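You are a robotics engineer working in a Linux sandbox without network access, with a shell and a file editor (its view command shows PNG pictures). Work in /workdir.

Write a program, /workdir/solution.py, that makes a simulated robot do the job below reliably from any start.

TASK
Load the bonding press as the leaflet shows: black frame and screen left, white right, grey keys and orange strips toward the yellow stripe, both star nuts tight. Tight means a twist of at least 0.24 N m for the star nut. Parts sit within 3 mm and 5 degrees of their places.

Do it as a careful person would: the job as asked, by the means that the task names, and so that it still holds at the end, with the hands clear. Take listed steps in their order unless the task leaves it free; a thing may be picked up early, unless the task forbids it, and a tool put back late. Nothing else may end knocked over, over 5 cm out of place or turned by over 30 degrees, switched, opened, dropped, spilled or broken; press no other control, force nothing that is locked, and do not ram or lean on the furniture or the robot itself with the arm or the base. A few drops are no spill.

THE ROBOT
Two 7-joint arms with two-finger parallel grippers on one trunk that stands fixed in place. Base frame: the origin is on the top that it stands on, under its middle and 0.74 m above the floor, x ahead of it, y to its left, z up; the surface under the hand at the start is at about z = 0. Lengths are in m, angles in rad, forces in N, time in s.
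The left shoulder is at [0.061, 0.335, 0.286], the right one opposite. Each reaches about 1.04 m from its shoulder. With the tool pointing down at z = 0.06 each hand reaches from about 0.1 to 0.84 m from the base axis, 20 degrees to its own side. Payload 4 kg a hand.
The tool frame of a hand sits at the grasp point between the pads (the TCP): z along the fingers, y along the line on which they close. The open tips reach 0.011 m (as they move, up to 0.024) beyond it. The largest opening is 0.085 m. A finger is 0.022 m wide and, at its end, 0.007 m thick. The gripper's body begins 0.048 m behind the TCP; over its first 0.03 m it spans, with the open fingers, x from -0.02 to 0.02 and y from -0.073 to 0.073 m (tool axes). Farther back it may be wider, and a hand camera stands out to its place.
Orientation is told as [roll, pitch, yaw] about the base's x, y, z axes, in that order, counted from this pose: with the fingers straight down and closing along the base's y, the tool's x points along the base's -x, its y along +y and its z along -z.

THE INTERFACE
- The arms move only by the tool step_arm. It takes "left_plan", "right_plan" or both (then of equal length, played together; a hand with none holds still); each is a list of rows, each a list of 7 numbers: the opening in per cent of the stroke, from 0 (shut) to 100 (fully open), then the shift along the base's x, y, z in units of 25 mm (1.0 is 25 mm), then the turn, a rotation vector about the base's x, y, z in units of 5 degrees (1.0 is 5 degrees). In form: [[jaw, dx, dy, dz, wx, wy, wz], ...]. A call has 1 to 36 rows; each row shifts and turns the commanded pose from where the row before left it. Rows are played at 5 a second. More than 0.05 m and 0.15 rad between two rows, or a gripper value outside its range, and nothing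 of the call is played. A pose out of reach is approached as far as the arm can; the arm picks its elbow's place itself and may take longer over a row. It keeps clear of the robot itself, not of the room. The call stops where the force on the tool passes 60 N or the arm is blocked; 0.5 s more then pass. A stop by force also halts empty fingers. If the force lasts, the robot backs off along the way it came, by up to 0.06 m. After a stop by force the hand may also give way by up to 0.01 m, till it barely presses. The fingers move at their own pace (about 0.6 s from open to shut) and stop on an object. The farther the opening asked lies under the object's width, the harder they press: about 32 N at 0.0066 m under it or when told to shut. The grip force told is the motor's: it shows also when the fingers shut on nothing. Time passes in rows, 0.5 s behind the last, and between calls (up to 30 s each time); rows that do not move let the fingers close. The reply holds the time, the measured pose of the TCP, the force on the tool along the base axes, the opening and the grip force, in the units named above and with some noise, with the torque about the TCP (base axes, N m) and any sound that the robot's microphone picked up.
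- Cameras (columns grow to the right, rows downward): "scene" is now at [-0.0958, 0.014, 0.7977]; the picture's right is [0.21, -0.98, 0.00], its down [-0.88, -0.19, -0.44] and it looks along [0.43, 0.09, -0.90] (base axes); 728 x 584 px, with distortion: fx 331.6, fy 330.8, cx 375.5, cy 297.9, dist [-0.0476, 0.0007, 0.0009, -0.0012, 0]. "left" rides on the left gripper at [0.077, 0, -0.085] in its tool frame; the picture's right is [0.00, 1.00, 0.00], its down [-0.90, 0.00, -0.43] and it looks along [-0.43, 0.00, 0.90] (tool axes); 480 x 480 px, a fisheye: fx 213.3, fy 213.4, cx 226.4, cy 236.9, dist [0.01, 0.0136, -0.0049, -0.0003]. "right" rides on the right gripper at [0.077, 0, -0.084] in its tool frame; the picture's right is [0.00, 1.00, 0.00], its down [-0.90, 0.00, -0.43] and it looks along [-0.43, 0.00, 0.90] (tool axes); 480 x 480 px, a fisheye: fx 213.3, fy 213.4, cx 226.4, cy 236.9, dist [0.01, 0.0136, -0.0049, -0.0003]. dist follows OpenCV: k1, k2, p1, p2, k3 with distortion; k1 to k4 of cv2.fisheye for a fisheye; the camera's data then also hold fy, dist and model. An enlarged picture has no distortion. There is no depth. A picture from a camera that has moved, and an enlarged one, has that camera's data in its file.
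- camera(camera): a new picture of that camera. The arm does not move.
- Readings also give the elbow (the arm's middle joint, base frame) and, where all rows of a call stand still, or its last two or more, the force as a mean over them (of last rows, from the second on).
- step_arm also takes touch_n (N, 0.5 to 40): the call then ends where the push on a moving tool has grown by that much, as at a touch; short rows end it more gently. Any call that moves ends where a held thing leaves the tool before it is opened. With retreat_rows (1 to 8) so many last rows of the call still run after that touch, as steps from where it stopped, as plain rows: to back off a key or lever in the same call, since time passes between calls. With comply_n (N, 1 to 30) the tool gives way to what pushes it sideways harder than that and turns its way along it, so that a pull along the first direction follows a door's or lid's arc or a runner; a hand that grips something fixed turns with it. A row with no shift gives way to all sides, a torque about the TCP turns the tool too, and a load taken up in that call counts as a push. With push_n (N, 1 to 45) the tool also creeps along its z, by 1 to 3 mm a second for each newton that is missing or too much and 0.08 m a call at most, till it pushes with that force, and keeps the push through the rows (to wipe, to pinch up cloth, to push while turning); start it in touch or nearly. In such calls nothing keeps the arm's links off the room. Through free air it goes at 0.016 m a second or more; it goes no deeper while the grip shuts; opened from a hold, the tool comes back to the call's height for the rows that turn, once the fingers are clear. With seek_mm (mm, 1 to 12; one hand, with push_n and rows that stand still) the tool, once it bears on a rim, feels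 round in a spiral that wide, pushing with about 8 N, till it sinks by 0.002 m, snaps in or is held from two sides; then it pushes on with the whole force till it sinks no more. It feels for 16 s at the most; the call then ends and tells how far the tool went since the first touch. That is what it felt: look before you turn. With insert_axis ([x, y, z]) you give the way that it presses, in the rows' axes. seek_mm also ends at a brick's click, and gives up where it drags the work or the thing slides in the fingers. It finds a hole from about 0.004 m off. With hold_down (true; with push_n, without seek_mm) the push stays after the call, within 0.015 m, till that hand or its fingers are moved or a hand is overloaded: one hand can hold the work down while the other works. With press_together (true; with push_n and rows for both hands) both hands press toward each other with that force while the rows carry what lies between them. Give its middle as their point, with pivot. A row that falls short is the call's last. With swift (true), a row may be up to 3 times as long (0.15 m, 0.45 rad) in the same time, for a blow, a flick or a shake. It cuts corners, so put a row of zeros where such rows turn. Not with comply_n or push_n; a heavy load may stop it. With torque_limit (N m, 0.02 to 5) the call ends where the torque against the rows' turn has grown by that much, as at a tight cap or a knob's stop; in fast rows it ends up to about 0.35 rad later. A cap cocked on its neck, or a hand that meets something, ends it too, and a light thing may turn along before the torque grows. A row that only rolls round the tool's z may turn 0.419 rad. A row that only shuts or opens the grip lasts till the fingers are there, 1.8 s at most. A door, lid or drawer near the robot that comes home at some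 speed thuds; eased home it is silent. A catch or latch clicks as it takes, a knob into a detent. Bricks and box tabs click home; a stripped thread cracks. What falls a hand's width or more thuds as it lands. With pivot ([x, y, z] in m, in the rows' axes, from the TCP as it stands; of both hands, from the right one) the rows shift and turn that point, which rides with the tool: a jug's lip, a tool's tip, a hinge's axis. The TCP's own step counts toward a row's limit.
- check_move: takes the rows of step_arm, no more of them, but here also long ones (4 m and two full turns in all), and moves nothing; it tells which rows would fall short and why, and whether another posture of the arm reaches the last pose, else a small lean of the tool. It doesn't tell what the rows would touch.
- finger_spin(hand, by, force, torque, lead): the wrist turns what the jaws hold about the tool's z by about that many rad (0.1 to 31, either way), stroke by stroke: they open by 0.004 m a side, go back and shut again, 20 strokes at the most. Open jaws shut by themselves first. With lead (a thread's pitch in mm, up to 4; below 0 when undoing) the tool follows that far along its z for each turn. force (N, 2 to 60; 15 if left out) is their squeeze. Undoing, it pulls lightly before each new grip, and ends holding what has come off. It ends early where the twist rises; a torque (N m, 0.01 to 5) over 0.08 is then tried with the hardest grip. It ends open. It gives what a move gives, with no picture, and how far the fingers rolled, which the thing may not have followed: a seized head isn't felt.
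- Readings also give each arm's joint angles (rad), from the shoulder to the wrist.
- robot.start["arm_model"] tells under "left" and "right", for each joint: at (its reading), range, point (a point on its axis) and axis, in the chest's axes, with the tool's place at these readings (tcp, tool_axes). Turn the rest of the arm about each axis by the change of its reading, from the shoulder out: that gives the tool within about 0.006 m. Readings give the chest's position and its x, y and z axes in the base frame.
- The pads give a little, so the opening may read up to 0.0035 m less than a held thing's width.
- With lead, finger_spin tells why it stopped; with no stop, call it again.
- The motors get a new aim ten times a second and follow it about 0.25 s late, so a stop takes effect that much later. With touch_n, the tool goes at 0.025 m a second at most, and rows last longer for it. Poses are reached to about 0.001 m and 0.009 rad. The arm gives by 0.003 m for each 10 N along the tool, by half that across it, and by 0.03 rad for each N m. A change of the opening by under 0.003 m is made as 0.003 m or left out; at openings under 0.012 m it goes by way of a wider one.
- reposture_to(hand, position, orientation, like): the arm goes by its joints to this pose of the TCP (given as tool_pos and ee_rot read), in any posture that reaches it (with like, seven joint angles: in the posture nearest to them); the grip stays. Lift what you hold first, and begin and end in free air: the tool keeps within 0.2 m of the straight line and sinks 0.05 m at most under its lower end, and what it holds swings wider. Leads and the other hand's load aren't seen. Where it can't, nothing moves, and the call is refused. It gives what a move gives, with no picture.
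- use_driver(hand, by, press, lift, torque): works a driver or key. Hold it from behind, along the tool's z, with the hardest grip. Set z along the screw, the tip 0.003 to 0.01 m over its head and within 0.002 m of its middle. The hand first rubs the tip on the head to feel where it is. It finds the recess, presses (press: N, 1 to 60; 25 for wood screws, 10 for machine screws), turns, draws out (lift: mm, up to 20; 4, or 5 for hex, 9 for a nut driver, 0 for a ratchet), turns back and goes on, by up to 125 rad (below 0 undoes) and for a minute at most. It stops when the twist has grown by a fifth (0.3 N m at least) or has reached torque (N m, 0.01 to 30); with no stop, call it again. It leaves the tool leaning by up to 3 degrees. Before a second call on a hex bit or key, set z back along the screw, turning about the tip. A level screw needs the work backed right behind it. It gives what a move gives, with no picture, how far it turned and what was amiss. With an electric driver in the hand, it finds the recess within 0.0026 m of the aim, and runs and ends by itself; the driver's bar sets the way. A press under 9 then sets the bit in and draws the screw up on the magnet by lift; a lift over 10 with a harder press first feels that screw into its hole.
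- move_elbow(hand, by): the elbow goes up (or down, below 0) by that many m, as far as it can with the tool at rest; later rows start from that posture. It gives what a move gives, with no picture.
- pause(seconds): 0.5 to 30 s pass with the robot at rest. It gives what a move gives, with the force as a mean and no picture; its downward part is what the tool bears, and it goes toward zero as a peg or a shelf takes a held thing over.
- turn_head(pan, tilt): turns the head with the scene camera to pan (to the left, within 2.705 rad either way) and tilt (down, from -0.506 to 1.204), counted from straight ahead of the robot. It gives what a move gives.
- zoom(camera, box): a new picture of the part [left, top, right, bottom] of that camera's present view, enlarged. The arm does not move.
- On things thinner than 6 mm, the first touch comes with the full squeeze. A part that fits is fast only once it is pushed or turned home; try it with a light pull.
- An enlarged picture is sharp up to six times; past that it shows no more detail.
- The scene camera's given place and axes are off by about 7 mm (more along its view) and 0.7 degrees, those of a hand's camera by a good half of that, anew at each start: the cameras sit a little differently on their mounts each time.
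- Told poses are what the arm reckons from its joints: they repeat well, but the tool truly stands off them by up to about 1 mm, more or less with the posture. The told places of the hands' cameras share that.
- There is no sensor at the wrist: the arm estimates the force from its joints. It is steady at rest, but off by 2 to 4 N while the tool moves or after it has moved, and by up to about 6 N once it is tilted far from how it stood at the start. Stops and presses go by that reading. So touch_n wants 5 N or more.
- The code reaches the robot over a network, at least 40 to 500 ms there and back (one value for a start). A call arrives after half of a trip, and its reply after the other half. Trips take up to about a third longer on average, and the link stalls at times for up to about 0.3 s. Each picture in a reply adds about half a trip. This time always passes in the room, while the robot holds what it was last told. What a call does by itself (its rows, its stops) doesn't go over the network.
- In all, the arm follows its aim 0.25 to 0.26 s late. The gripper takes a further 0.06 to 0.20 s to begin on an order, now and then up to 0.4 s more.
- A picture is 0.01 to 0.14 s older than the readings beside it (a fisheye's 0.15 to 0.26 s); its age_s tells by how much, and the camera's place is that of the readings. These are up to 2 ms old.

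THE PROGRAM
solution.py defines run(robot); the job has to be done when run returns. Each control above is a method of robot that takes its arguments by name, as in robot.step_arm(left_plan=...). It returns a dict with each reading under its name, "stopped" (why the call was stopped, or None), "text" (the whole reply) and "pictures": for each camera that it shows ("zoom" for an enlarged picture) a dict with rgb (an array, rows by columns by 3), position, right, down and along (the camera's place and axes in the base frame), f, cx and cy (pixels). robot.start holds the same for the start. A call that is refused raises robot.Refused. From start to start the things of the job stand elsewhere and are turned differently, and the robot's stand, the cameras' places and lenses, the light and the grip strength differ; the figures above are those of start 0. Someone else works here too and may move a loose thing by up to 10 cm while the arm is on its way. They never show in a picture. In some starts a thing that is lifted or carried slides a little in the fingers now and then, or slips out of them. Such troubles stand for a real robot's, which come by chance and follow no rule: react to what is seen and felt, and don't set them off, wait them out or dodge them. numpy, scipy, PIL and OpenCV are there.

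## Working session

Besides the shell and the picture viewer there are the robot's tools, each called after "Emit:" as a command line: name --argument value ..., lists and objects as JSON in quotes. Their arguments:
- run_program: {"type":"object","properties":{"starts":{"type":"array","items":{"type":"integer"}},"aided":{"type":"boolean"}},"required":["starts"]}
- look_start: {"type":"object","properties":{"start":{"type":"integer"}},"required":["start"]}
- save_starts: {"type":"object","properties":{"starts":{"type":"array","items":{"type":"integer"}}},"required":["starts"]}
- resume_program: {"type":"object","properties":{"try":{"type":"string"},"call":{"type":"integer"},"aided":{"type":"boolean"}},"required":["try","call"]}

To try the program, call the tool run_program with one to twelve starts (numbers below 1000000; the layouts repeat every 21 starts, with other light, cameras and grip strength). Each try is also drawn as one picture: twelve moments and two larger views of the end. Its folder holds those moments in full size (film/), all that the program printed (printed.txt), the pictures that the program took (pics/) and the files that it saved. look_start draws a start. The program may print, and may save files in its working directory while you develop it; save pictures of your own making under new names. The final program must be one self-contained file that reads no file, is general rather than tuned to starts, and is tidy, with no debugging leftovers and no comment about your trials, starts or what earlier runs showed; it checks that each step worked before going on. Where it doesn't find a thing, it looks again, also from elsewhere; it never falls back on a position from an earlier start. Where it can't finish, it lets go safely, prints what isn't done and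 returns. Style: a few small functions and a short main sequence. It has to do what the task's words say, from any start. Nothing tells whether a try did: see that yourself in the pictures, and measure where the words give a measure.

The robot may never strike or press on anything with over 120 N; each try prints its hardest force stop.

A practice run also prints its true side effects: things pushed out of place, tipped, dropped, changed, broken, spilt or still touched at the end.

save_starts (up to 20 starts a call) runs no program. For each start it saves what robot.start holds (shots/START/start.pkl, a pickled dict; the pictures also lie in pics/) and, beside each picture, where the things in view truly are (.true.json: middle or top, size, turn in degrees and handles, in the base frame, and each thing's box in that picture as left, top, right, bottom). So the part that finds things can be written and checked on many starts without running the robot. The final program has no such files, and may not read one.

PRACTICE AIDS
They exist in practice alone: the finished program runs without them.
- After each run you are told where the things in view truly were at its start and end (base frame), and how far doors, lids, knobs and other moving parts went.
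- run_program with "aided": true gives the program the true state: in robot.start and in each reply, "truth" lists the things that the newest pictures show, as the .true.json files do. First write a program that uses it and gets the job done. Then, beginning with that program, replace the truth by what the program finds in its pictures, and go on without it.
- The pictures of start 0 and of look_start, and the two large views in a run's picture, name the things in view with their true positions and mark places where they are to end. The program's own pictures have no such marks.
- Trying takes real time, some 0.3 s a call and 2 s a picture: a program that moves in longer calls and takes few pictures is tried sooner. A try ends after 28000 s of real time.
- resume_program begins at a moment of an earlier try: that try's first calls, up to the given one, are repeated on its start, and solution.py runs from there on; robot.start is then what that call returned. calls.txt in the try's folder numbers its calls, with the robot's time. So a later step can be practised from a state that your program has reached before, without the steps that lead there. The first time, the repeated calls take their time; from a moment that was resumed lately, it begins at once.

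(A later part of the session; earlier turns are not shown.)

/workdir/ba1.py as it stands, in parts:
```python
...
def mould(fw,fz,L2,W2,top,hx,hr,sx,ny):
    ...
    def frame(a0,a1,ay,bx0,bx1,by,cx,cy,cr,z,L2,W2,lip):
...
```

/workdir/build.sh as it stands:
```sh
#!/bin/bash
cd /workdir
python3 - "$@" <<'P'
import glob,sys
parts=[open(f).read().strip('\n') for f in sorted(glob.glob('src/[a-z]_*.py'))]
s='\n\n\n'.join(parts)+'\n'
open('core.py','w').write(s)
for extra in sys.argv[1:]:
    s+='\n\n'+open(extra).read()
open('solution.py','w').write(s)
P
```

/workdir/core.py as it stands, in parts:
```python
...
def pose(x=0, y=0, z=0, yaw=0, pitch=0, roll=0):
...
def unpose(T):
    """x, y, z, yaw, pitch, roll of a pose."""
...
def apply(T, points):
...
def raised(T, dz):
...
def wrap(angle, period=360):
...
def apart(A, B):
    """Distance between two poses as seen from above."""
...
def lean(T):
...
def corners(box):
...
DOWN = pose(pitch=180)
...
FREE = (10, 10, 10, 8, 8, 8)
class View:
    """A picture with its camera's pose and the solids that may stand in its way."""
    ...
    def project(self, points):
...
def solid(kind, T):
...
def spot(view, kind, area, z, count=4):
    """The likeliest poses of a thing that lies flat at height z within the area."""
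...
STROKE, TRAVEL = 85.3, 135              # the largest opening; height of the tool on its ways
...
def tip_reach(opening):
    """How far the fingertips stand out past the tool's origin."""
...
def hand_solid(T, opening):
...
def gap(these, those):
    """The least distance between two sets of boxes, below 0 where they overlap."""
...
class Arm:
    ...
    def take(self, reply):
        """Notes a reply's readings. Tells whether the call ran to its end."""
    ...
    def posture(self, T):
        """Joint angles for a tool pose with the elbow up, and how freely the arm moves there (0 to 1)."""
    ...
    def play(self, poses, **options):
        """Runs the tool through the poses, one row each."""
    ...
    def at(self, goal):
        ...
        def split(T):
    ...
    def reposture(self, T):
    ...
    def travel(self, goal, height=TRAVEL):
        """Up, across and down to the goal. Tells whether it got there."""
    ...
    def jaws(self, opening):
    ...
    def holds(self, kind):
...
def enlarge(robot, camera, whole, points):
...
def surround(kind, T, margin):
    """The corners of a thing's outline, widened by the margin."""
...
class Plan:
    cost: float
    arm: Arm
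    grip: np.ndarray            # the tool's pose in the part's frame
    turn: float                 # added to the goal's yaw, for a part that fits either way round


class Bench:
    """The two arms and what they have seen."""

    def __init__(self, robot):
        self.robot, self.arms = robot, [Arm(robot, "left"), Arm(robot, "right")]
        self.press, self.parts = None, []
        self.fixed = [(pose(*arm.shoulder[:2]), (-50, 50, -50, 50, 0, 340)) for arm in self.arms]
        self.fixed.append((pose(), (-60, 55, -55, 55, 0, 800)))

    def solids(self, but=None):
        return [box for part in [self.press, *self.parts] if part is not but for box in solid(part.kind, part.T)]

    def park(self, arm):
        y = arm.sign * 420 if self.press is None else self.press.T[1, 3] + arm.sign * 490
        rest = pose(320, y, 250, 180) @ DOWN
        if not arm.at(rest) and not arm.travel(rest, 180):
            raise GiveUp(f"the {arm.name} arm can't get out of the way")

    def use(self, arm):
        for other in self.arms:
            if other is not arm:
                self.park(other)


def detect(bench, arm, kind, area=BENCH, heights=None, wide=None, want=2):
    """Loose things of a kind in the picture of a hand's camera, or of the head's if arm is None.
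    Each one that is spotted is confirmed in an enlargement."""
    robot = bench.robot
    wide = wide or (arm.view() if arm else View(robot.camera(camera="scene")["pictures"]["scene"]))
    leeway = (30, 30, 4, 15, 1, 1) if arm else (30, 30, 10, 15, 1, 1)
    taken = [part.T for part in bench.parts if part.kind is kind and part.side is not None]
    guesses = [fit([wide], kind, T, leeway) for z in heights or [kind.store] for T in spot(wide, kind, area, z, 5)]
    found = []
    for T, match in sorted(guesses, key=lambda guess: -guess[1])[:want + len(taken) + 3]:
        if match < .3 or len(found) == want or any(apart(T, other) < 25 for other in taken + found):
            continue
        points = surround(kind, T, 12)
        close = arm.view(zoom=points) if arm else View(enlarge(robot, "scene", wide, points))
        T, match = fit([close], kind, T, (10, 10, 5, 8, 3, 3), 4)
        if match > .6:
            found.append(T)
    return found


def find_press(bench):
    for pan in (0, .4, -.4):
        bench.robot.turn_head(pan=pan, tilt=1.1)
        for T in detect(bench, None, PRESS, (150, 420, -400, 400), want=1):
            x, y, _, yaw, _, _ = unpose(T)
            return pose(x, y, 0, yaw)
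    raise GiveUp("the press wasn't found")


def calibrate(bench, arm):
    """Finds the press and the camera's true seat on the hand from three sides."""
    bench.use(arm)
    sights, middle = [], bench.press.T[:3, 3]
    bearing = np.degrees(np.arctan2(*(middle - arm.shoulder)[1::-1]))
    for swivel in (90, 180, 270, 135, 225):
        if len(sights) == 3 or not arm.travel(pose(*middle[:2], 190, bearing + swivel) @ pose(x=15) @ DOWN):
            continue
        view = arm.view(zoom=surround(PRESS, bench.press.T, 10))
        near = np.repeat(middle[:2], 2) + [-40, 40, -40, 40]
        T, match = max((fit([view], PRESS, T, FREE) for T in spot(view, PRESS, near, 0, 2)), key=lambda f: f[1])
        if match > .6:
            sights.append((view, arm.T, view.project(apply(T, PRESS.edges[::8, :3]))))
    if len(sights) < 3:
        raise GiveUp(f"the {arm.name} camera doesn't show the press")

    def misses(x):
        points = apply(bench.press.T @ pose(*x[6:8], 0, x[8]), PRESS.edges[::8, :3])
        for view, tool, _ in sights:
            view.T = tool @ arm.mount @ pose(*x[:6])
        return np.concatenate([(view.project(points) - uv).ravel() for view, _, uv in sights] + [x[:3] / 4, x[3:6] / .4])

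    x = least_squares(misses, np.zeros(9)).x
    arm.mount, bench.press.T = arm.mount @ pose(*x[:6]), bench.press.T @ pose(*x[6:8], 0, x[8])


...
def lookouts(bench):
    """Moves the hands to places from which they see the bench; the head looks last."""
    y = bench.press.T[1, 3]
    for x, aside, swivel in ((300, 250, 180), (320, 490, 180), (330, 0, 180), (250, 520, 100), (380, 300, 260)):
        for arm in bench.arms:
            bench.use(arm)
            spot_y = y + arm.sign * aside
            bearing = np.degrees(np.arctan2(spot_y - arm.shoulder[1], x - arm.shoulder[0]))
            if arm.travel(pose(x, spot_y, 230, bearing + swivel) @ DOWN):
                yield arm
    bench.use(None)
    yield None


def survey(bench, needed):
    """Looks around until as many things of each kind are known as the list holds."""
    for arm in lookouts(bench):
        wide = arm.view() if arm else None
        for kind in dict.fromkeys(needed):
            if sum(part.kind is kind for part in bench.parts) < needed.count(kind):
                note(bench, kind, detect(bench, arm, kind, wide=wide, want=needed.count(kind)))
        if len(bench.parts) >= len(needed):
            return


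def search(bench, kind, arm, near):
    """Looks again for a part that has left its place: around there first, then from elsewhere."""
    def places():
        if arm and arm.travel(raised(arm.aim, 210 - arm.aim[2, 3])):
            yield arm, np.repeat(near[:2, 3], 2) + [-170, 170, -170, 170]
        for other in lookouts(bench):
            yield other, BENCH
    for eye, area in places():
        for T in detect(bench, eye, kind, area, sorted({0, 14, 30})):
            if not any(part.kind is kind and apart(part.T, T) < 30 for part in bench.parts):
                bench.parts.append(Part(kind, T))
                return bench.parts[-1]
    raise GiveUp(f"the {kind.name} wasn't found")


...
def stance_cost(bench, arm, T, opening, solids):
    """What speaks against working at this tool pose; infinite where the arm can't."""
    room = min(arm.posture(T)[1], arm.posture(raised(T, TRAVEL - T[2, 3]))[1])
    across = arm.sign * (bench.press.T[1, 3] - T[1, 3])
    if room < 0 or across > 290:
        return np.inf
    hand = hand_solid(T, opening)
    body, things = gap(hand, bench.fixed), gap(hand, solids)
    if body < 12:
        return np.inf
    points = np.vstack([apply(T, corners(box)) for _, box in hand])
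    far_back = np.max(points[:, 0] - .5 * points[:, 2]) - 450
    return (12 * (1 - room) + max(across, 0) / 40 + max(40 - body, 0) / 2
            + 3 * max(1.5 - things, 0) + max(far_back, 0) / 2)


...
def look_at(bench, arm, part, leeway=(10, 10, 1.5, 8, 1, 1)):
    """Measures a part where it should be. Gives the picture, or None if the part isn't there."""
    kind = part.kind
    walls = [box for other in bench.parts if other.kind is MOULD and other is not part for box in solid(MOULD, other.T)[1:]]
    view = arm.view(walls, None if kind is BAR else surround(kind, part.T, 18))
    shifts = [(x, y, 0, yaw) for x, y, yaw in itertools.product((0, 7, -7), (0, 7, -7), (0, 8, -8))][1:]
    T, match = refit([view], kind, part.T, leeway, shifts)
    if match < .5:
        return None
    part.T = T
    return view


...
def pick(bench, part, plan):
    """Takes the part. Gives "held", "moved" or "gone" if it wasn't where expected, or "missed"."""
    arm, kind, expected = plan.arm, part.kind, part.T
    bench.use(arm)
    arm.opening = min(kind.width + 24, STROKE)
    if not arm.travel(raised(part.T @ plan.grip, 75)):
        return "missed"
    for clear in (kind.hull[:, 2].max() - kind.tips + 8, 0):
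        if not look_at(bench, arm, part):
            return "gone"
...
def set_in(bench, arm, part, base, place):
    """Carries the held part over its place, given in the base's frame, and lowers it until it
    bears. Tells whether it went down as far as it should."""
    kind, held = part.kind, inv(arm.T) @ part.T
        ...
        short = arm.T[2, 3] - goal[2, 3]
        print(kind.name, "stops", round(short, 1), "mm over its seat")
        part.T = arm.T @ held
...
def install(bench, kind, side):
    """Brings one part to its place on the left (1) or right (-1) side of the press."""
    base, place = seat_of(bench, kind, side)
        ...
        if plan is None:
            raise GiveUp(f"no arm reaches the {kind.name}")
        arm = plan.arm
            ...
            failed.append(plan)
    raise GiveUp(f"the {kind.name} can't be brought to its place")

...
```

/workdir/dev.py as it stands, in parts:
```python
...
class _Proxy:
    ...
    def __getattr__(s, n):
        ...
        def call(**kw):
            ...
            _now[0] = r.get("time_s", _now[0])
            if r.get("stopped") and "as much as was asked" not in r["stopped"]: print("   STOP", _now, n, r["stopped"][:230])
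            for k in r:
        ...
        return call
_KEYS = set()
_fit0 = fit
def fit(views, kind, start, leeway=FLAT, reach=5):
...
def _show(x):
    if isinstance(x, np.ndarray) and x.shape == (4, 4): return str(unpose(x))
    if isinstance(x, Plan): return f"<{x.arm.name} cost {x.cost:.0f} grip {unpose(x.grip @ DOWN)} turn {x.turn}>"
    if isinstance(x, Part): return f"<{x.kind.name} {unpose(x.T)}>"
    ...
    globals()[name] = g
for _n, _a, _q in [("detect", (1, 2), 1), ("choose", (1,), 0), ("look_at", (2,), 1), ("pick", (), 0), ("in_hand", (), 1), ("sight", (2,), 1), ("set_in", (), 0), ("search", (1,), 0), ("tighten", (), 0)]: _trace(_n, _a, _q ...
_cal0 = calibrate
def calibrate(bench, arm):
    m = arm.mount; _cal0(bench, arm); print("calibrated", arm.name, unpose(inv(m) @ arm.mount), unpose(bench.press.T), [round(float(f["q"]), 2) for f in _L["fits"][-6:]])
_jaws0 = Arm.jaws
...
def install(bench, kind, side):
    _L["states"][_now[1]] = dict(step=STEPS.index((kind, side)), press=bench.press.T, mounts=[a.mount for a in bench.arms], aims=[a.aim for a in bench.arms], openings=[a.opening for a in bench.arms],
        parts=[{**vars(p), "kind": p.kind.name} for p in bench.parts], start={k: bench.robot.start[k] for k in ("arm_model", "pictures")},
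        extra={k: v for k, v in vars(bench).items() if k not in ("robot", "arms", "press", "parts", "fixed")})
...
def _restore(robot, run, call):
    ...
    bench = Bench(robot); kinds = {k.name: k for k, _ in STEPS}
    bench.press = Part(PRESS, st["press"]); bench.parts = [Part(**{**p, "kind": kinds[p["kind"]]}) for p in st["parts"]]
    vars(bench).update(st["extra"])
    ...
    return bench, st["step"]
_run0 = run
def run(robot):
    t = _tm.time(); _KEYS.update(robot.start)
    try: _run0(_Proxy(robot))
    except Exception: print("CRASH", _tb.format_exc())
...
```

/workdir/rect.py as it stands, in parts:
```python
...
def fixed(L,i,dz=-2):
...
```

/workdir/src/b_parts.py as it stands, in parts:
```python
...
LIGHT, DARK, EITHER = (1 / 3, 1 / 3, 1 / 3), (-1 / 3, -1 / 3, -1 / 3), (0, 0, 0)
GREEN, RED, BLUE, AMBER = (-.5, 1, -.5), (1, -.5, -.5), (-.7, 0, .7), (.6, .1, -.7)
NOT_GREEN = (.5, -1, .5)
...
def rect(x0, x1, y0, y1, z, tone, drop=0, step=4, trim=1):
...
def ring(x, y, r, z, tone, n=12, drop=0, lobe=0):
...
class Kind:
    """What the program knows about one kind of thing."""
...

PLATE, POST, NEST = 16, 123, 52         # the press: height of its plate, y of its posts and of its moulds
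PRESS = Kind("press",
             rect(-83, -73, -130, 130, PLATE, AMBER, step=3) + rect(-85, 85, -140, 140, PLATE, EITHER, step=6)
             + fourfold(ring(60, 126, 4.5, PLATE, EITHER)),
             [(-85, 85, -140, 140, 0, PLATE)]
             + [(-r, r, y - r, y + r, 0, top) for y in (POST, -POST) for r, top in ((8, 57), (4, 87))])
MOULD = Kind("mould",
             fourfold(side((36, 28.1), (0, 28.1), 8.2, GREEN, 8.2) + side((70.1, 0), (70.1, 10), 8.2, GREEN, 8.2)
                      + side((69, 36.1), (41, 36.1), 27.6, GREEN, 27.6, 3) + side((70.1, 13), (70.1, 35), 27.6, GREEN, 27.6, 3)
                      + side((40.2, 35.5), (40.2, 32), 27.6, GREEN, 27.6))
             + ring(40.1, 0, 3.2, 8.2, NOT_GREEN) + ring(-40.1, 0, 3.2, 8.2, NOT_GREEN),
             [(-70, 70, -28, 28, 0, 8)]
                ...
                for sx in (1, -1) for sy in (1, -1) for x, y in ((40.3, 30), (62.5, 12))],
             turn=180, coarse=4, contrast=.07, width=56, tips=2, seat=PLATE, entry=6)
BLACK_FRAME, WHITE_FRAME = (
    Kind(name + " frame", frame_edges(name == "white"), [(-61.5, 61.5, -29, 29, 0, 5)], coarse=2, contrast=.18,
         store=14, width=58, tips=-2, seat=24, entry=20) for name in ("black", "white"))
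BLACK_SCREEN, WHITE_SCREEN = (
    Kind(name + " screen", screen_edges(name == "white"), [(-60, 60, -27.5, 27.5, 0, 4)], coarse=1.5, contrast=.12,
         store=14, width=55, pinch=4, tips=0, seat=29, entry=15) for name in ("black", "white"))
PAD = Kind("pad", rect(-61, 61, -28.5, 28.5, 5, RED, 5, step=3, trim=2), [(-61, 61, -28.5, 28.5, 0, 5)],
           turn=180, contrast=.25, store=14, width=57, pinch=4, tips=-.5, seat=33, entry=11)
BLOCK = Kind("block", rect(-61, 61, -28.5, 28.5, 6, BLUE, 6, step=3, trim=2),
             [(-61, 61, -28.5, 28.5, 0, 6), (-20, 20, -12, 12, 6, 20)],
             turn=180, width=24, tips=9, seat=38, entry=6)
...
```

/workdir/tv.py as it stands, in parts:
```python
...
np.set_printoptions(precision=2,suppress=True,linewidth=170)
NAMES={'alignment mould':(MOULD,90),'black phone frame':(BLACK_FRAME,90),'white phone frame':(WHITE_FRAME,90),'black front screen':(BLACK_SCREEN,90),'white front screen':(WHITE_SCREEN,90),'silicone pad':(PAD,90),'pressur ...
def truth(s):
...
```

View /workdir/view/a.png

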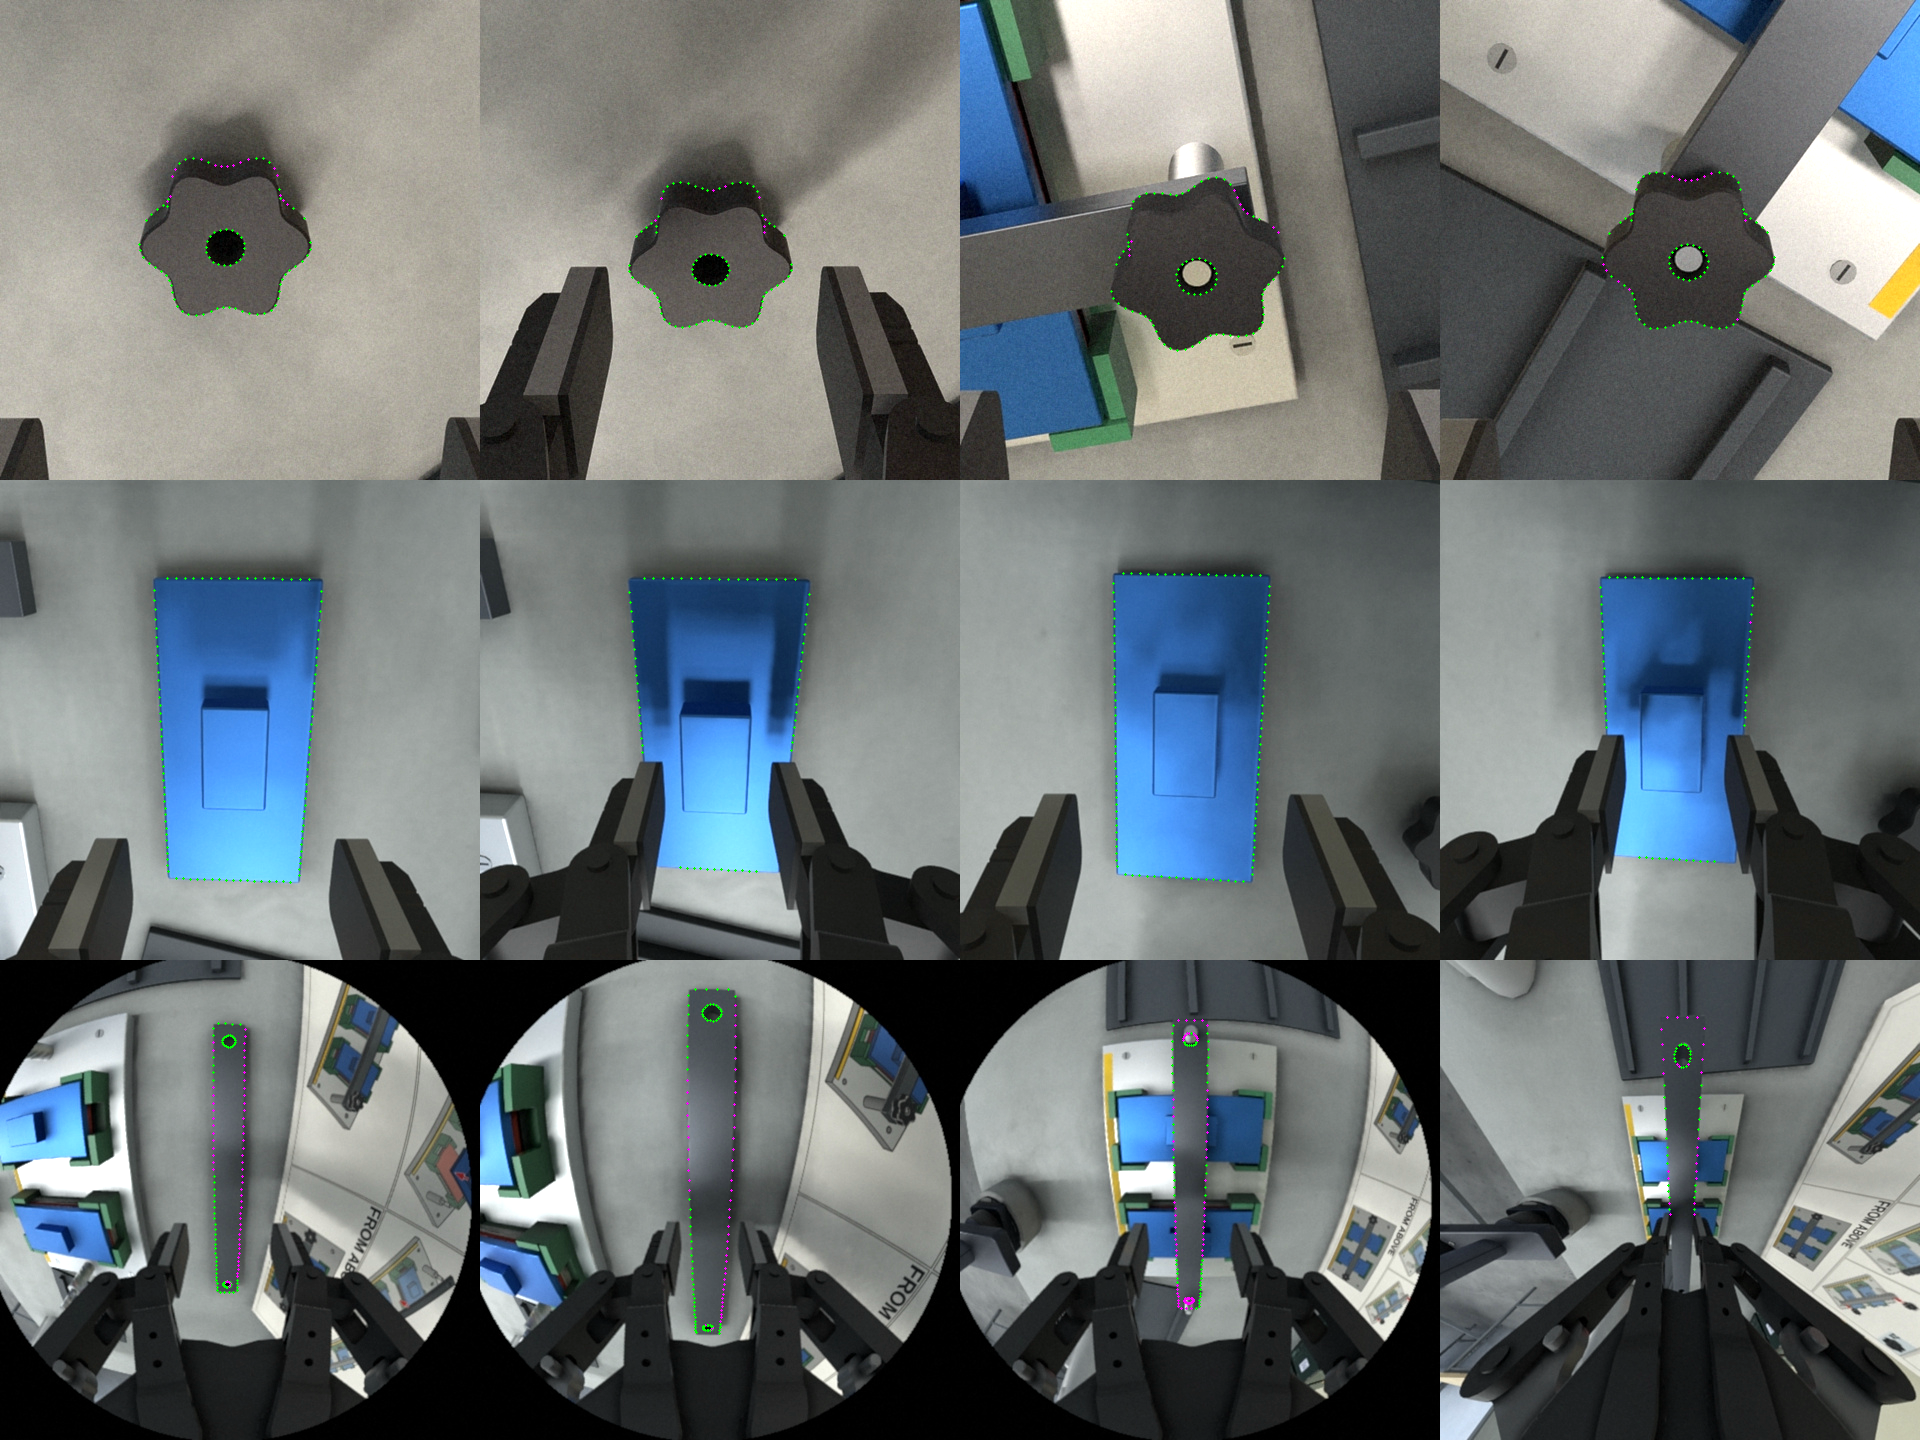

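```bash
cd /workdir && python3 - <<'E'
p='src/b_parts.py'; s=open(p).read()
s=s.replace("GREEN, RED, BLUE, AMBER = (-.5, 1, -.5)","GREEN, RED, BLUE, AMBER = (-.75, .7, -.4)")
s=s.replace("PLATE, POST, NEST = 16, 123, 52  ","PLATE, POST, NEST = 16, 122.4, 52")
s=s[:s.index('BLOCK = Kind')]+'''BLOCK = Kind("block", rect(-61, 61, -28.5, 28.5, 7, BLUE, 7, step=3, trim=2),
             [(-61, 61, -28.5, 28.5, 0, 7), (-20, 20, -12, 12, 7, 20)],
             turn=180, width=24, tips=9.5, seat=37.8, entry=6)
BAR = Kind("bar",
           rect(-137, 137, -12, 12, 12, EITHER, step=8) + rect(-137, 137, -12, 12, 12, DARK, 12, step=8)
           + ring(POST, 0, 5, 12, DARK, 20) + ring(-POST, 0, 5, 12, DARK, 20),
           [(-137, 137, -12, 12, 0, 12)], turn=180, contrast=.07, width=24, tips=3, seat=58, entry=29)
NUT = Kind("nut", ring(0, 0, 17, 18.9, DARK, 72, drop=10.7, lobe=2) + ring(0, 0, 4.3, 19.6, DARK, 20),
           [(-14, 14, -14, 14, 0, 19)], turn=60, contrast=.2, width=34, pinch=11, tips=7, seat=70, entry=17)
PRESS_WITH_MOULDS = Kind("loaded press",
                         [*PRESS.edges, *(row + [0, y, PLATE, *[0] * 7] for y in (NEST, -NEST) for row in MOULD.edges)],
                         PRESS.boxes, contrast=.1)
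'''
s=s.replace("turn=180, coarse=4, contrast=.07, width=56","turn=180, coarse=4, contrast=.09, width=56")
open(p,'w').write(s)
E
cat > src/e_job.py <<'E'
# ---------------------------------------------------------------- the bench

BENCH = (20, 520, -780, 780)


class GiveUp(Exception):
    pass


@dataclass(eq=False)
class Part:
    kind: Kind
    T: np.ndarray
    side: int = None            # once it sits in the press: 1 left, -1 right, 0 across
    offset: np.ndarray = None   # and its pose in the press's frame


@dataclass
class Plan:
    cost: float
    arm: Arm
    grip: np.ndarray            # the tool's pose in the part's frame
    place: np.ndarray           # where the part goes, in the press's frame


class Bench:
    """The two arms and what they have seen."""

    def __init__(self, robot):
        self.robot, self.arms = robot, [Arm(robot, "left"), Arm(robot, "right")]
        self.press, self.parts, self.vacant = pose(260), [], []
        self.fixed = [(pose(*arm.shoulder[:2]), (-50, 50, -50, 50, 0, 340)) for arm in self.arms]
        self.fixed.append((pose(), (-60, 55, -55, 55, 0, 800)))

    def loose(self, kind):
        return [part for part in self.parts if part.kind is kind and part.side is None]

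    def seated(self, *kinds):
        return [part for part in self.parts if part.kind in kinds and part.side is not None]

    def solids(self, but=None):
        return solid(PRESS, self.press) + [box for part in self.parts if part is not but for box in solid(part.kind, part.T)]

    def use(self, arm):
        """Parks the other arm, or both."""
        for other in self.arms:
            rest = pose(320, self.press[1, 3] + other.sign * 490, 250, 180) @ DOWN
            if other is not arm and not other.at(rest) and not other.travel(rest, 180):
                raise GiveUp(f"the {other.name} arm can't get out of the way")


# ---------------------------------------------------------------- finding things

def level(T, z=None):
    x, y, height, yaw, _, _ = unpose(T)
    return pose(x, y, height if z is None else z, yaw)


def settle(view, kind, T, rise=1.5):
    """Fits a thing that most likely lies level, but may be tilted."""
    flat = fit([view], kind, level(T), (10, 10, rise, 8, .15, .15))
    tilted = fit([view], kind, T, (10, 10, 5, 8, 6, 6)) if flat[1] < .85 else flat
    return tilted if tilted[1] > flat[1] + .15 else flat


def detect(bench, arm, kind, area=BENCH, heights=None, wide=None, want=2):
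    """Loose things of a kind in the picture of a hand's camera, or of the head's if arm is None.
    Each one that is spotted is confirmed in an enlargement."""
    robot = bench.robot
    wide = wide or (arm.view() if arm else View(robot.camera(camera="scene")["pictures"]["scene"]))
    rise = 3 if arm else 10
    taken = [part.T for part in bench.seated(kind)]
    guesses = [fit([wide], kind, T, (30, 30, rise, 15, .3, .3))
               for z in heights or [kind.store] for T in spot(wide, kind, area, z, 5)]
    found = []
    for T, match in sorted(guesses, key=lambda guess: -guess[1])[:want + len(taken) + 3]:
        if match < .3 or len(found) == want or any(apart(T, other) < 25 for other in taken + found):
            continue
        points = surround(kind, T, 12)
        T, match = settle(arm.view(zoom=points) if arm else View(enlarge(robot, "scene", wide, points)), kind, T, rise)
        if match > .6:
            found.append(T)
    return found


def find_press(bench):
    for pan in (0, .4, -.4):
        bench.robot.turn_head(pan=pan, tilt=1.1)
        for T in detect(bench, None, PRESS, (150, 420, -400, 400), want=1):
            return level(T, 0)
    raise GiveUp("the press wasn't found")


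def calibrate(bench, arm):
    """Finds the press and the camera's true seat on the hand from three sides."""
    bench.use(arm)
    sights, middle = [], bench.press[:3, 3]
    bearing = np.degrees(np.arctan2(*(middle - arm.shoulder)[1::-1]))
    for swivel in (90, 180, 270, 135, 225):
        if len(sights) == 3 or not arm.travel(pose(*middle[:2], 190, bearing + swivel) @ pose(x=15) @ DOWN):
            continue
        view = arm.view(zoom=surround(PRESS, bench.press, 10))
        near = np.repeat(middle[:2], 2) + [-40, 40, -40, 40]
        T, match = max((fit([view], PRESS, T, FREE) for T in spot(view, PRESS, near, 0, 2)), key=lambda f: f[1])
        if match > .6:
            sights.append((view, arm.T, view.project(apply(T, PRESS.edges[::8, :3]))))
    if len(sights) < 3:
        raise GiveUp(f"the {arm.name} camera doesn't show the press")

    def misses(x):
        points = apply(bench.press @ pose(*x[6:8], 0, x[8]), PRESS.edges[::8, :3])
        for view, tool, _ in sights:
            view.T = tool @ arm.mount @ pose(*x[:6])
        return np.concatenate([(view.project(points) - uv).ravel() for view, _, uv in sights] + [x[:3] / 4, x[3:6] / .4])

    x = least_squares(misses, np.zeros(9)).x
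    arm.mount, bench.press = arm.mount @ pose(*x[:6]), bench.press @ pose(*x[6:8], 0, x[8])


def note(bench, kind, poses):
    """Enters the parts that aren't known yet, and gives them."""
    new = [Part(kind, T) for T in poses if all(apart(part.T, T) > 30 for part in bench.parts if part.kind is kind)]
    bench.parts += new
    return new


def lookouts(bench):
    """Moves the hands to places from which they see the bench; the head looks last."""
    for x, aside, swivel in ((300, 250, 180), (320, 490, 180), (330, 0, 180), (250, 520, 100), (380, 300, 260)):
        for arm in bench.arms:
            bench.use(arm)
            y = bench.press[1, 3] + arm.sign * aside
            bearing = np.degrees(np.arctan2(y - arm.shoulder[1], x - arm.shoulder[0]))
            if arm.travel(pose(x, y, 230, bearing + swivel) @ DOWN):
                yield arm
    bench.use(None)
    yield None


def survey(bench, needed):
    """Looks around until as many things of each kind are known as the list holds."""
    for arm in lookouts(bench):
        wide = arm.view() if arm else None
        for kind in dict.fromkeys(needed):
            if len(bench.loose(kind)) < needed.count(kind):
                note(bench, kind, detect(bench, arm, kind, wide=wide, want=needed.count(kind)))
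        if len(bench.parts) >= len(needed):
            return


def search(bench, kind, arm=None):
    """Looks again for a part that has left its place: around the given hand first, then from elsewhere."""
    def places():
        if arm and arm.travel(raised(arm.aim, 210 - arm.aim[2, 3])):
            yield arm, np.repeat(arm.T[:2, 3], 2) + [-170, 170, -170, 170]
        for other in lookouts(bench):
            yield other, BENCH
    for eye, area in places():
        for part in note(bench, kind, detect(bench, eye, kind, area, (0, 14, 30, 45))):
            return part
    raise GiveUp(f"the {kind.name} wasn't found")


# ---------------------------------------------------------------- choosing a grip

TILTS = range(-45, 46, 5)


def grips(kind, tilts):
    for yaw, tilt in itertools.product(range(0, 360, min(kind.turn, 180)), tilts):
        tips = pose(z=kind.tips + 11 * np.sin(np.radians(abs(tilt))), yaw=yaw, pitch=tilt)
        yield abs(tilt), tips @ pose(z=tip_reach(kind.width)) @ DOWN


def stance_cost(bench, arm, T, opening, solids):
    """What speaks against working at this tool pose; infinite where the arm can't."""
    room = min(arm.posture(T)[1], arm.posture(raised(T, TRAVEL - T[2, 3]))[1])
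    across = arm.sign * (bench.press[1, 3] - T[1, 3])
    if room < 0 or across > 290:
        return np.inf
    hand = hand_solid(T, opening)
    body, things = gap(hand, bench.fixed), gap(hand, solids)
    if body < 12:
        return np.inf
    points = np.vstack([apply(T, corners(box)) for _, box in hand])
    far_back = np.max(points[:, 0] - .5 * points[:, 2]) - 450
    return (12 * (1 - room) + max(across, 0) / 40 + max(40 - body, 0) / 2
            + 3 * max(1.5 - things, 0) + max(far_back, 0) / 2)


def choose(bench, part, place, tilts, failed=()):
    """The best arm and grip with which to take the part to the place."""
    kind, solids, plans = part.kind, bench.solids(but=part), [Plan(np.inf, None, None, place)]
    for arm, (tilt, grip) in itertools.product(bench.arms, grips(kind, tilts)):
        cost = tilt * (.8 if kind.store else .4) + stance_cost(bench, arm, part.T @ grip, kind.width + 10, solids)
        cost += 8 * sum(plan.arm is arm and np.allclose(plan.grip[:3, 1], grip[:3, 1]) for plan in failed)
        for turn in range(0, 360, kind.turn) if cost < np.inf else ():
            end = bench.press @ place @ pose(yaw=turn) @ grip
            swing = abs(arm.posture(end)[0][6] - arm.posture(part.T @ grip)[0][6])
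            plans.append(Plan(cost + swing + stance_cost(bench, arm, end, kind.width + 6, solids),
                              arm, grip, place @ pose(yaw=turn)))
    return min(plans, key=lambda plan: plan.cost)


def route(bench, part, place, failed):
    """The next leg of a part's way: to its place, or to a vacant spot where it can be gripped anew."""
    kind, tilts = part.kind, [0] if part.kind is NUT else TILTS
    best = choose(bench, part, place, tilts, failed)
    least = best.cost
    for T in bench.vacant if least > 40 else ():
        if apart(T, part.T) > 30 and gap(solid(kind, T), bench.solids(but=part)) > 25:
            leg = choose(bench, part, inv(bench.press) @ T, TILTS, failed)
            total = 20 + leg.cost + choose(bench, Part(kind, T), place, tilts).cost
            if total < least:
                best, least = leg, total
    if least == np.inf:
        raise GiveUp(f"no arm reaches the {kind.name}")
    return best


# ---------------------------------------------------------------- taking and setting down

def first_good(fitter, T, shifts):
    """Fits from the expected pose and, while that doesn't match, from the shifted ones."""
    best = fitter(T)
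    for shift in shifts:
        if best[1] > .65:
            break
        other = fitter(T @ pose(*shift))
        best = other if other[1] > best[1] + .08 else best
    return best


def look_at(bench, arm, part):
    """Measures a part where it should be. Gives the picture, or None if the part isn't there."""
    kind = part.kind
    walls = [box for mould in bench.seated(MOULD) for box in solid(MOULD, mould.T)[1:]]
    view = arm.view(walls, None if kind is BAR else surround(kind, part.T, 20))
    shifts = [(x, y, 0, yaw) for x, y, yaw in itertools.product((0, 7, -7), (0, 7, -7), (0, 8, -8))][1:]
    T, match = first_good(lambda T: settle(view, kind, T), part.T, shifts)
    if match < .5:
        return None
    part.T = T
    return view


def pick(bench, part, plan):
    """Takes the part. Gives "held", "moved" or "gone" if it wasn't where expected, or "missed"."""
    arm, kind, expected = plan.arm, part.kind, part.T
    bench.use(arm)
    arm.opening = min(kind.width + 24, STROKE)
    if not arm.travel(raised(part.T @ plan.grip, 75)):
        return "missed"
    for clear in (kind.hull[:, 2].max() - kind.tips + 8, 0):
        if abs(part.T[2, 3]) < 5 and lean(part.T) < 1:
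            part.T = level(part.T, 0)
        if not look_at(bench, arm, part):
            return "gone"
        if apart(part.T, expected) > 12:
            return "moved"
        goal = part.T @ plan.grip
        if clear:
            arm.opening = kind.width + 10
            if not arm.line(raised(goal, clear), 4, touch_n=12):
                return "missed"
    arm.line(raised(goal, arm.aim[2, 3] - goal[2, 3] - 2))
    for push in (9, 14):
        if arm.T[2, 3] - goal[2, 3] > .7:
            arm.line(goal, 1.5, touch_n=push)
    if arm.T[2, 3] - goal[2, 3] > 2.5:
        return "missed"
    arm.jaws(kind.width - kind.pinch)
    if not arm.holds(kind):
        arm.jaws(kind.width + 10)
        return "missed"
    return "held"


def in_hand(arm, kind, held):
    """Measures how the part lies in the fingers. Gives its pose in the tool's frame, and the pictures."""
    T = arm.T @ held
    outline = surround(kind, T, 20)
    if kind is BAR:
        outline = apply(T @ pose(np.sign(held[0, 0]) * 110), corners((-40, 40, -30, 30, 0, 12)))
    views = [arm.view(zoom=outline), arm.view()]
    shifts = [(x, 0, z, 0, pitch) for x, z, pitch in itertools.product((0, 6, -6), (0, -4), (0, 6, -6, 14, -14))][1:]
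    leeway = (8, .7, 1.5, 4 if kind is NUT else .7, 4, .7)
    T, match = first_good(lambda T: fit(views if kind is BAR else views[:1], kind, T, leeway), T, shifts)
    return inv(arm.T) @ T if match > .45 else held, views


def sight(bench, arm, views):
    """The press as this arm sees it from where it is now."""
    for view in views:
        view.solids = bench.solids()[len(PRESS.boxes):] + hand_solid(arm.T, arm.width)
    model = PRESS_WITH_MOULDS if len(bench.seated(MOULD)) == 2 else PRESS
    T, match = fit(views, model, bench.press, (1.5, 1.5, .5, .4, .05, .05), 2.5)
    return T if match > .25 else bench.press


def set_in(bench, arm, part, place):
    """Carries the held part over a place in the press's frame and lowers it until it bears.
    Tells whether it went down as far as it should."""
    kind, held = part.kind, inv(arm.T) @ part.T
    down = arm.travel(raised(bench.press @ place @ inv(held), kind.entry + 22), 100 + arm.T[2, 3] - part.T[2, 3])
    for nudge in ((0, 0), (0, 0), (1, 0), (-1, 0), (0, 1), (0, -1)) if down else ():
        for clear in (5, 2):
            if not arm.holds(kind):
                return False
            held, views = in_hand(arm, kind, held)
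            part.T = arm.T @ held
            goal = sight(bench, arm, views) @ place @ pose(*nudge) @ inv(held)
            arm.line(raised(goal, kind.entry + clear), 5)
        arm.line(raised(goal, -2), 1, touch_n=9)
        short = arm.T[2, 3] - goal[2, 3]
        print(kind.name, "stops", round(short, 1), "mm over its seat")
        down = short < (kind.entry - 4 if kind is NUT and place[2, 3] > PLATE else 3)
        if down:
            break
        arm.line(raised(goal, kind.entry + 8), 5)
    part.T = arm.T @ held
    return down


def let_go(arm, kind):
    arm.jaws(kind.width + 8)
    arm.line(raised(arm.aim, 25), 5)
    arm.opening = min(kind.width + 24, STROKE)
    arm.line(raised(arm.aim, 35))


def carry(bench, part, plan):
    """Sets a held part down as planned, or else back where it was. Tells whether it went as planned."""
    arm, origin = plan.arm, inv(bench.press) @ part.T
    done = set_in(bench, arm, part, plan.place)
    if not done and arm.holds(part.kind) and not set_in(bench, arm, part, origin) and arm.holds(part.kind):
        arm.line(raised(arm.aim, -part.T[2, 3]), 2, touch_n=9)
    return done


# ---------------------------------------------------------------- the steps

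PITCH, TWIST = 1.25, .45                # of the studs' thread in mm; in N m, to which the nuts are tightened
FRAMES, SCREENS = (BLACK_FRAME, WHITE_FRAME), (BLACK_SCREEN, WHITE_SCREEN)
STEPS = [(MOULD, 1), (MOULD, -1), (BLACK_FRAME, 1), (WHITE_FRAME, -1), (BLACK_SCREEN, 1), (WHITE_SCREEN, -1),
         (PAD, 1), (PAD, -1), (BLOCK, 1), (BLOCK, -1), (BAR, 0), (NUT, 1), (NUT, -1)]


def seat_of(bench, kind, side):
    """A part's place in the press's frame. A screen follows its frame."""
    if kind in SCREENS:
        return next(level(frame.offset, kind.seat) for frame in bench.seated(*FRAMES) if frame.side == side)
    return pose(0, side * (POST if kind is NUT else NEST), kind.seat, 90 * (kind is BAR))


def spin(arm):
    """Turns the nut between the fingers down. Tells whether the twist was reached."""
    for _ in range(6):
        arm.take(arm.robot.finger_spin(hand=arm.name, by=31, force=15, torque=TWIST, lead=PITCH))
        if arm.reply["stopped"]:
            return "torque asked" in arm.reply["stopped"]
    return False


def inspect(bench, arm, part, place):
    """Looks at a part that was let go. Gives "seated", "astray" or "gone"."""
    view = look_at(bench, arm, part)
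    if not view:
        return "gone"
    turn = unpose(inv(bench.press @ place) @ part.T)[3]
    part.T = part.T @ pose(yaw=wrap(turn, part.kind.turn) - turn)
    part.offset = inv(sight(bench, arm, [view, arm.view()])) @ part.T
    off = unpose(inv(place) @ part.offset)
    print(part.kind.name, "lies", off.round(2))
    return "seated" if norm(off[:2]) < 2.2 and abs(off[2]) < 2.5 and (part.kind is NUT or norm(off[3:]) < 3) else "astray"


def install(bench, kind, side):
    """Brings one part to its place on the left (1) or right (-1) side of the press."""
    place = seat_of(bench, kind, side)
    part = max(bench.loose(kind) or [search(bench, kind)], key=lambda part: side * part.T[1, 3])
    failed = []
    for _ in range(10):
        plan, origin = route(bench, part, place, failed), part.T
        arm = plan.arm
        outcome = pick(bench, part, plan)
        if outcome == "held":
            done = carry(bench, part, plan)
            threaded = done and kind is NUT and apart(plan.place, place) < 1
            if threaded and not spin(arm):
                let_go(arm, kind)
                raise GiveUp("a nut doesn't get tight")
            if threaded:
                part.T = level(part.T, kind.seat) @ pose(yaw=unpose(inv(part.T) @ arm.T @ inv(plan.grip))[3])
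            let_go(arm, kind)
            outcome = inspect(bench, arm, part, place)
            if threaded and outcome != "seated":
                raise GiveUp("a nut doesn't sit on the bar")
        if outcome == "seated":
            part.side, part.T = side, bench.press @ place
            if abs(origin[2, 3]) < 5 and kind is not NUT:
                bench.vacant += [level(origin, 0) @ pose(x) for x in ((0, -80, 80) if kind is BAR else (0,))]
            return
        if outcome == "gone":
            bench.parts.remove(part)
            part = search(bench, kind, arm)
        elif outcome == "missed":
            failed.append(plan)
    raise GiveUp(f"the {kind.name} can't be brought to its place")


def prepare(bench):
    for arm in bench.arms:
        arm.line(pose(min(arm.T[0, 3], 400), arm.T[1, 3], 340) @ DOWN)
        arm.reposture(pose(320, arm.sign * 420, 300, 180) @ DOWN)
    bench.press = find_press(bench)
    for arm in bench.arms:
        calibrate(bench, arm)
    survey(bench, [kind for kind, _ in STEPS])


def run(robot):
    bench = Bench(robot)
    prepare(bench)
    for kind, side in STEPS:
        install(bench, kind, side)
    bench.use(None)
E
python3 - <<'E'
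s=open('/workdir/dev.py').read()
s=s.replace('''            if r.get("stopped") and "as much as was asked" not in r["stopped"]: print("   STOP", _now, n, r["stopped"][:230])''',
'''            if n == "finger_spin":
                h = kw["hand"]; print("   SPIN", _now, r.get("fingers rolled"), r.get("strokes"), r[h + "_tool_pos"], r[h + "_joint angles"], r[h + "_torque"], r["stopped"])
            elif r.get("stopped") and "as much as was asked" not in r["stopped"]: print("   STOP", _now, n, r["stopped"][:230])
            elif r.get("stopped"):
                h = "left" if "left_plan" in kw else "right"; print("      touch", _now, kw.get("touch_n"), r["stopped"][:18], "of", len(kw[h + "_plan"]), "z", r[h + "_tool_pos"][2], r[h + "_wrist_force"], _sys._getframe(3).f_code.co_name)
            _last[0] = r''')
s=s.replace('_KEYS = set()\n','_KEYS = set(); _last = [None]\n')
s=s.replace('''turn {x.turn}>"''','''to {unpose(x.place)[:4]}>"''')
s=s.replace('("choose", (1,), 0)','("route", (1,), 0)').replace('("sight", (2,), 1)','("sight", (), 1)').replace('("tighten", (), 0)','("inspect", (), 0)')
s=s.replace('unpose(bench.press.T)','unpose(bench.press)').replace('press=bench.press.T','press=bench.press').replace('Part(PRESS, st["press"])','st["press"]')
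s=s.replace('''_run0 = run
''','''_B = []
_prep0 = prepare
def prepare(bench):
    _B.append(bench); _prep0(bench)
def _after(robot): pass
_run0 = run
''')
s=s.replace("try: _run0(_Proxy(robot))","robot = _Proxy(robot)\n    try: _run0(robot); _after(robot)")
open('/workdir/dev.py','w').write(s)
E
cat > x_tight.py <<'E'
def _after(robot):
    bench = _B[0]
    for part in bench.seated(NUT):
        r = robot.camera(camera="scene")
        print([t for t in r.get("truth", []) if "nut" in str(t)][:2] if isinstance(r.get("truth"), list) else str(r.get("truth"))[:1500])
        side, part.side = part.side, None
        plan = choose(bench, part, inv(bench.press) @ part.T, [0]); arm = plan.arm
        print(pick(bench, part, plan)); arm.jaws(0)
        for way, n in ((1, 8), (-1, 22)):
            for i in range(n):
                arm.play([arm.aim @ pose(yaw=way * 1.5)] * 3)
                print("  twist", way, "yaw %.2f" % np.degrees(arm.reply[arm.name + "_ee_rot"][2]), arm.reply[arm.name + "_torque"], "w %.1f" % arm.width)
                if abs(arm.reply[arm.name + "_torque"][2]) > .7: break
        let_go(arm, NUT); look_at(bench, arm, part); part.side = side
E
./build.sh dev.py x_tight.py && python3 -c "import solution" && cat > tplan.py <<'E'
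import pickle, json, time
from lg import *
class R:
    def __init__(s,st): s.start=st
    def camera(s,camera): return s.start
truth={}
for line in open('view/truth.txt'):
    if not line.startswith(' '): cur=truth.setdefault(int(line),[]); continue
    name=line[:line.index('[')].strip(); c=json.loads(line[line.index('['):line.index(']')+1]); yaw=float(line.split()[-2]); cur.append((name,c,yaw))
N={'alignment mould':MOULD,'black phone frame':BLACK_FRAME,'white phone frame':WHITE_FRAME,'black front screen':BLACK_SCREEN,'white front screen':WHITE_SCREEN,'silicone pad':PAD,'pressure block':BLOCK,'bridge bar':BAR,'star nut':NUT}
print(open('tv.py').read()[:1500])
E
python3 tplan.py
```

```text
from core import *
import pickle,json,time,sys
np.set_printoptions(precision=2,suppress=True,linewidth=170)
NAMES={'alignment mould':(MOULD,90),'black phone frame':(BLACK_FRAME,90),'white phone frame':(WHITE_FRAME,90),'black front screen':(BLACK_SCREEN,90),'white front screen':(WHITE_SCREEN,90),'silicone pad':(PAD,90),'pressure block':(BLOCK,90),'bridge bar':(BAR,0),'star nut':(NUT,0)}
def truth(s):
    T={}
    for c in ['scene','left','right']:
        for t in json.load(open(f'shots/{s}/pics/000_{c}.true.json'))['things']:
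            if t['name'] in NAMES:
                k,o=NAMES[t['name']]
                T[(t['name'],tuple(t['centre']))]=(k,pose(t['centre'][0]*1e3,t['centre'][1]*1e3,k.store,t['yaw']+o))
    return list(T.values())
def draw(view,items,scale=2):
    im=cv2.resize(view.lens['rgb'],None,fx=scale,fy=scale,interpolation=cv2.INTER_CUBIC)
    for kind,T in items:
        e=find_edges(view,kind,T,.6)
        if not e: continue
        p,a,o,sc,st=e
        uv=view.project(apply(T,p))
        for u,oo,s_,ss in zip(uv,o,sc,st):
            good=abs(oo)<max(.8,.3*s_) and ss>.04
            cv2.circle(im,tuple(np.rint(((u+.5)*scale-.5)*16).astype(int).tolist()),20,(0,255,0) if good else (255,0,255),-1,cv2.LINE_AA,4)
    return im
if __name__=='__main__':
  for s in map(int,sys.argv[2:]):
    st=pickle.load(open(f'shots/{s}/start.pkl','rb'));tr=truth(s)
    v=View(st['pictures'][sys.argv[1]])
    t0=time.time();line=f'{s}: '
    for kind in [PRESS,MOULD,BLACK_FRAME
```

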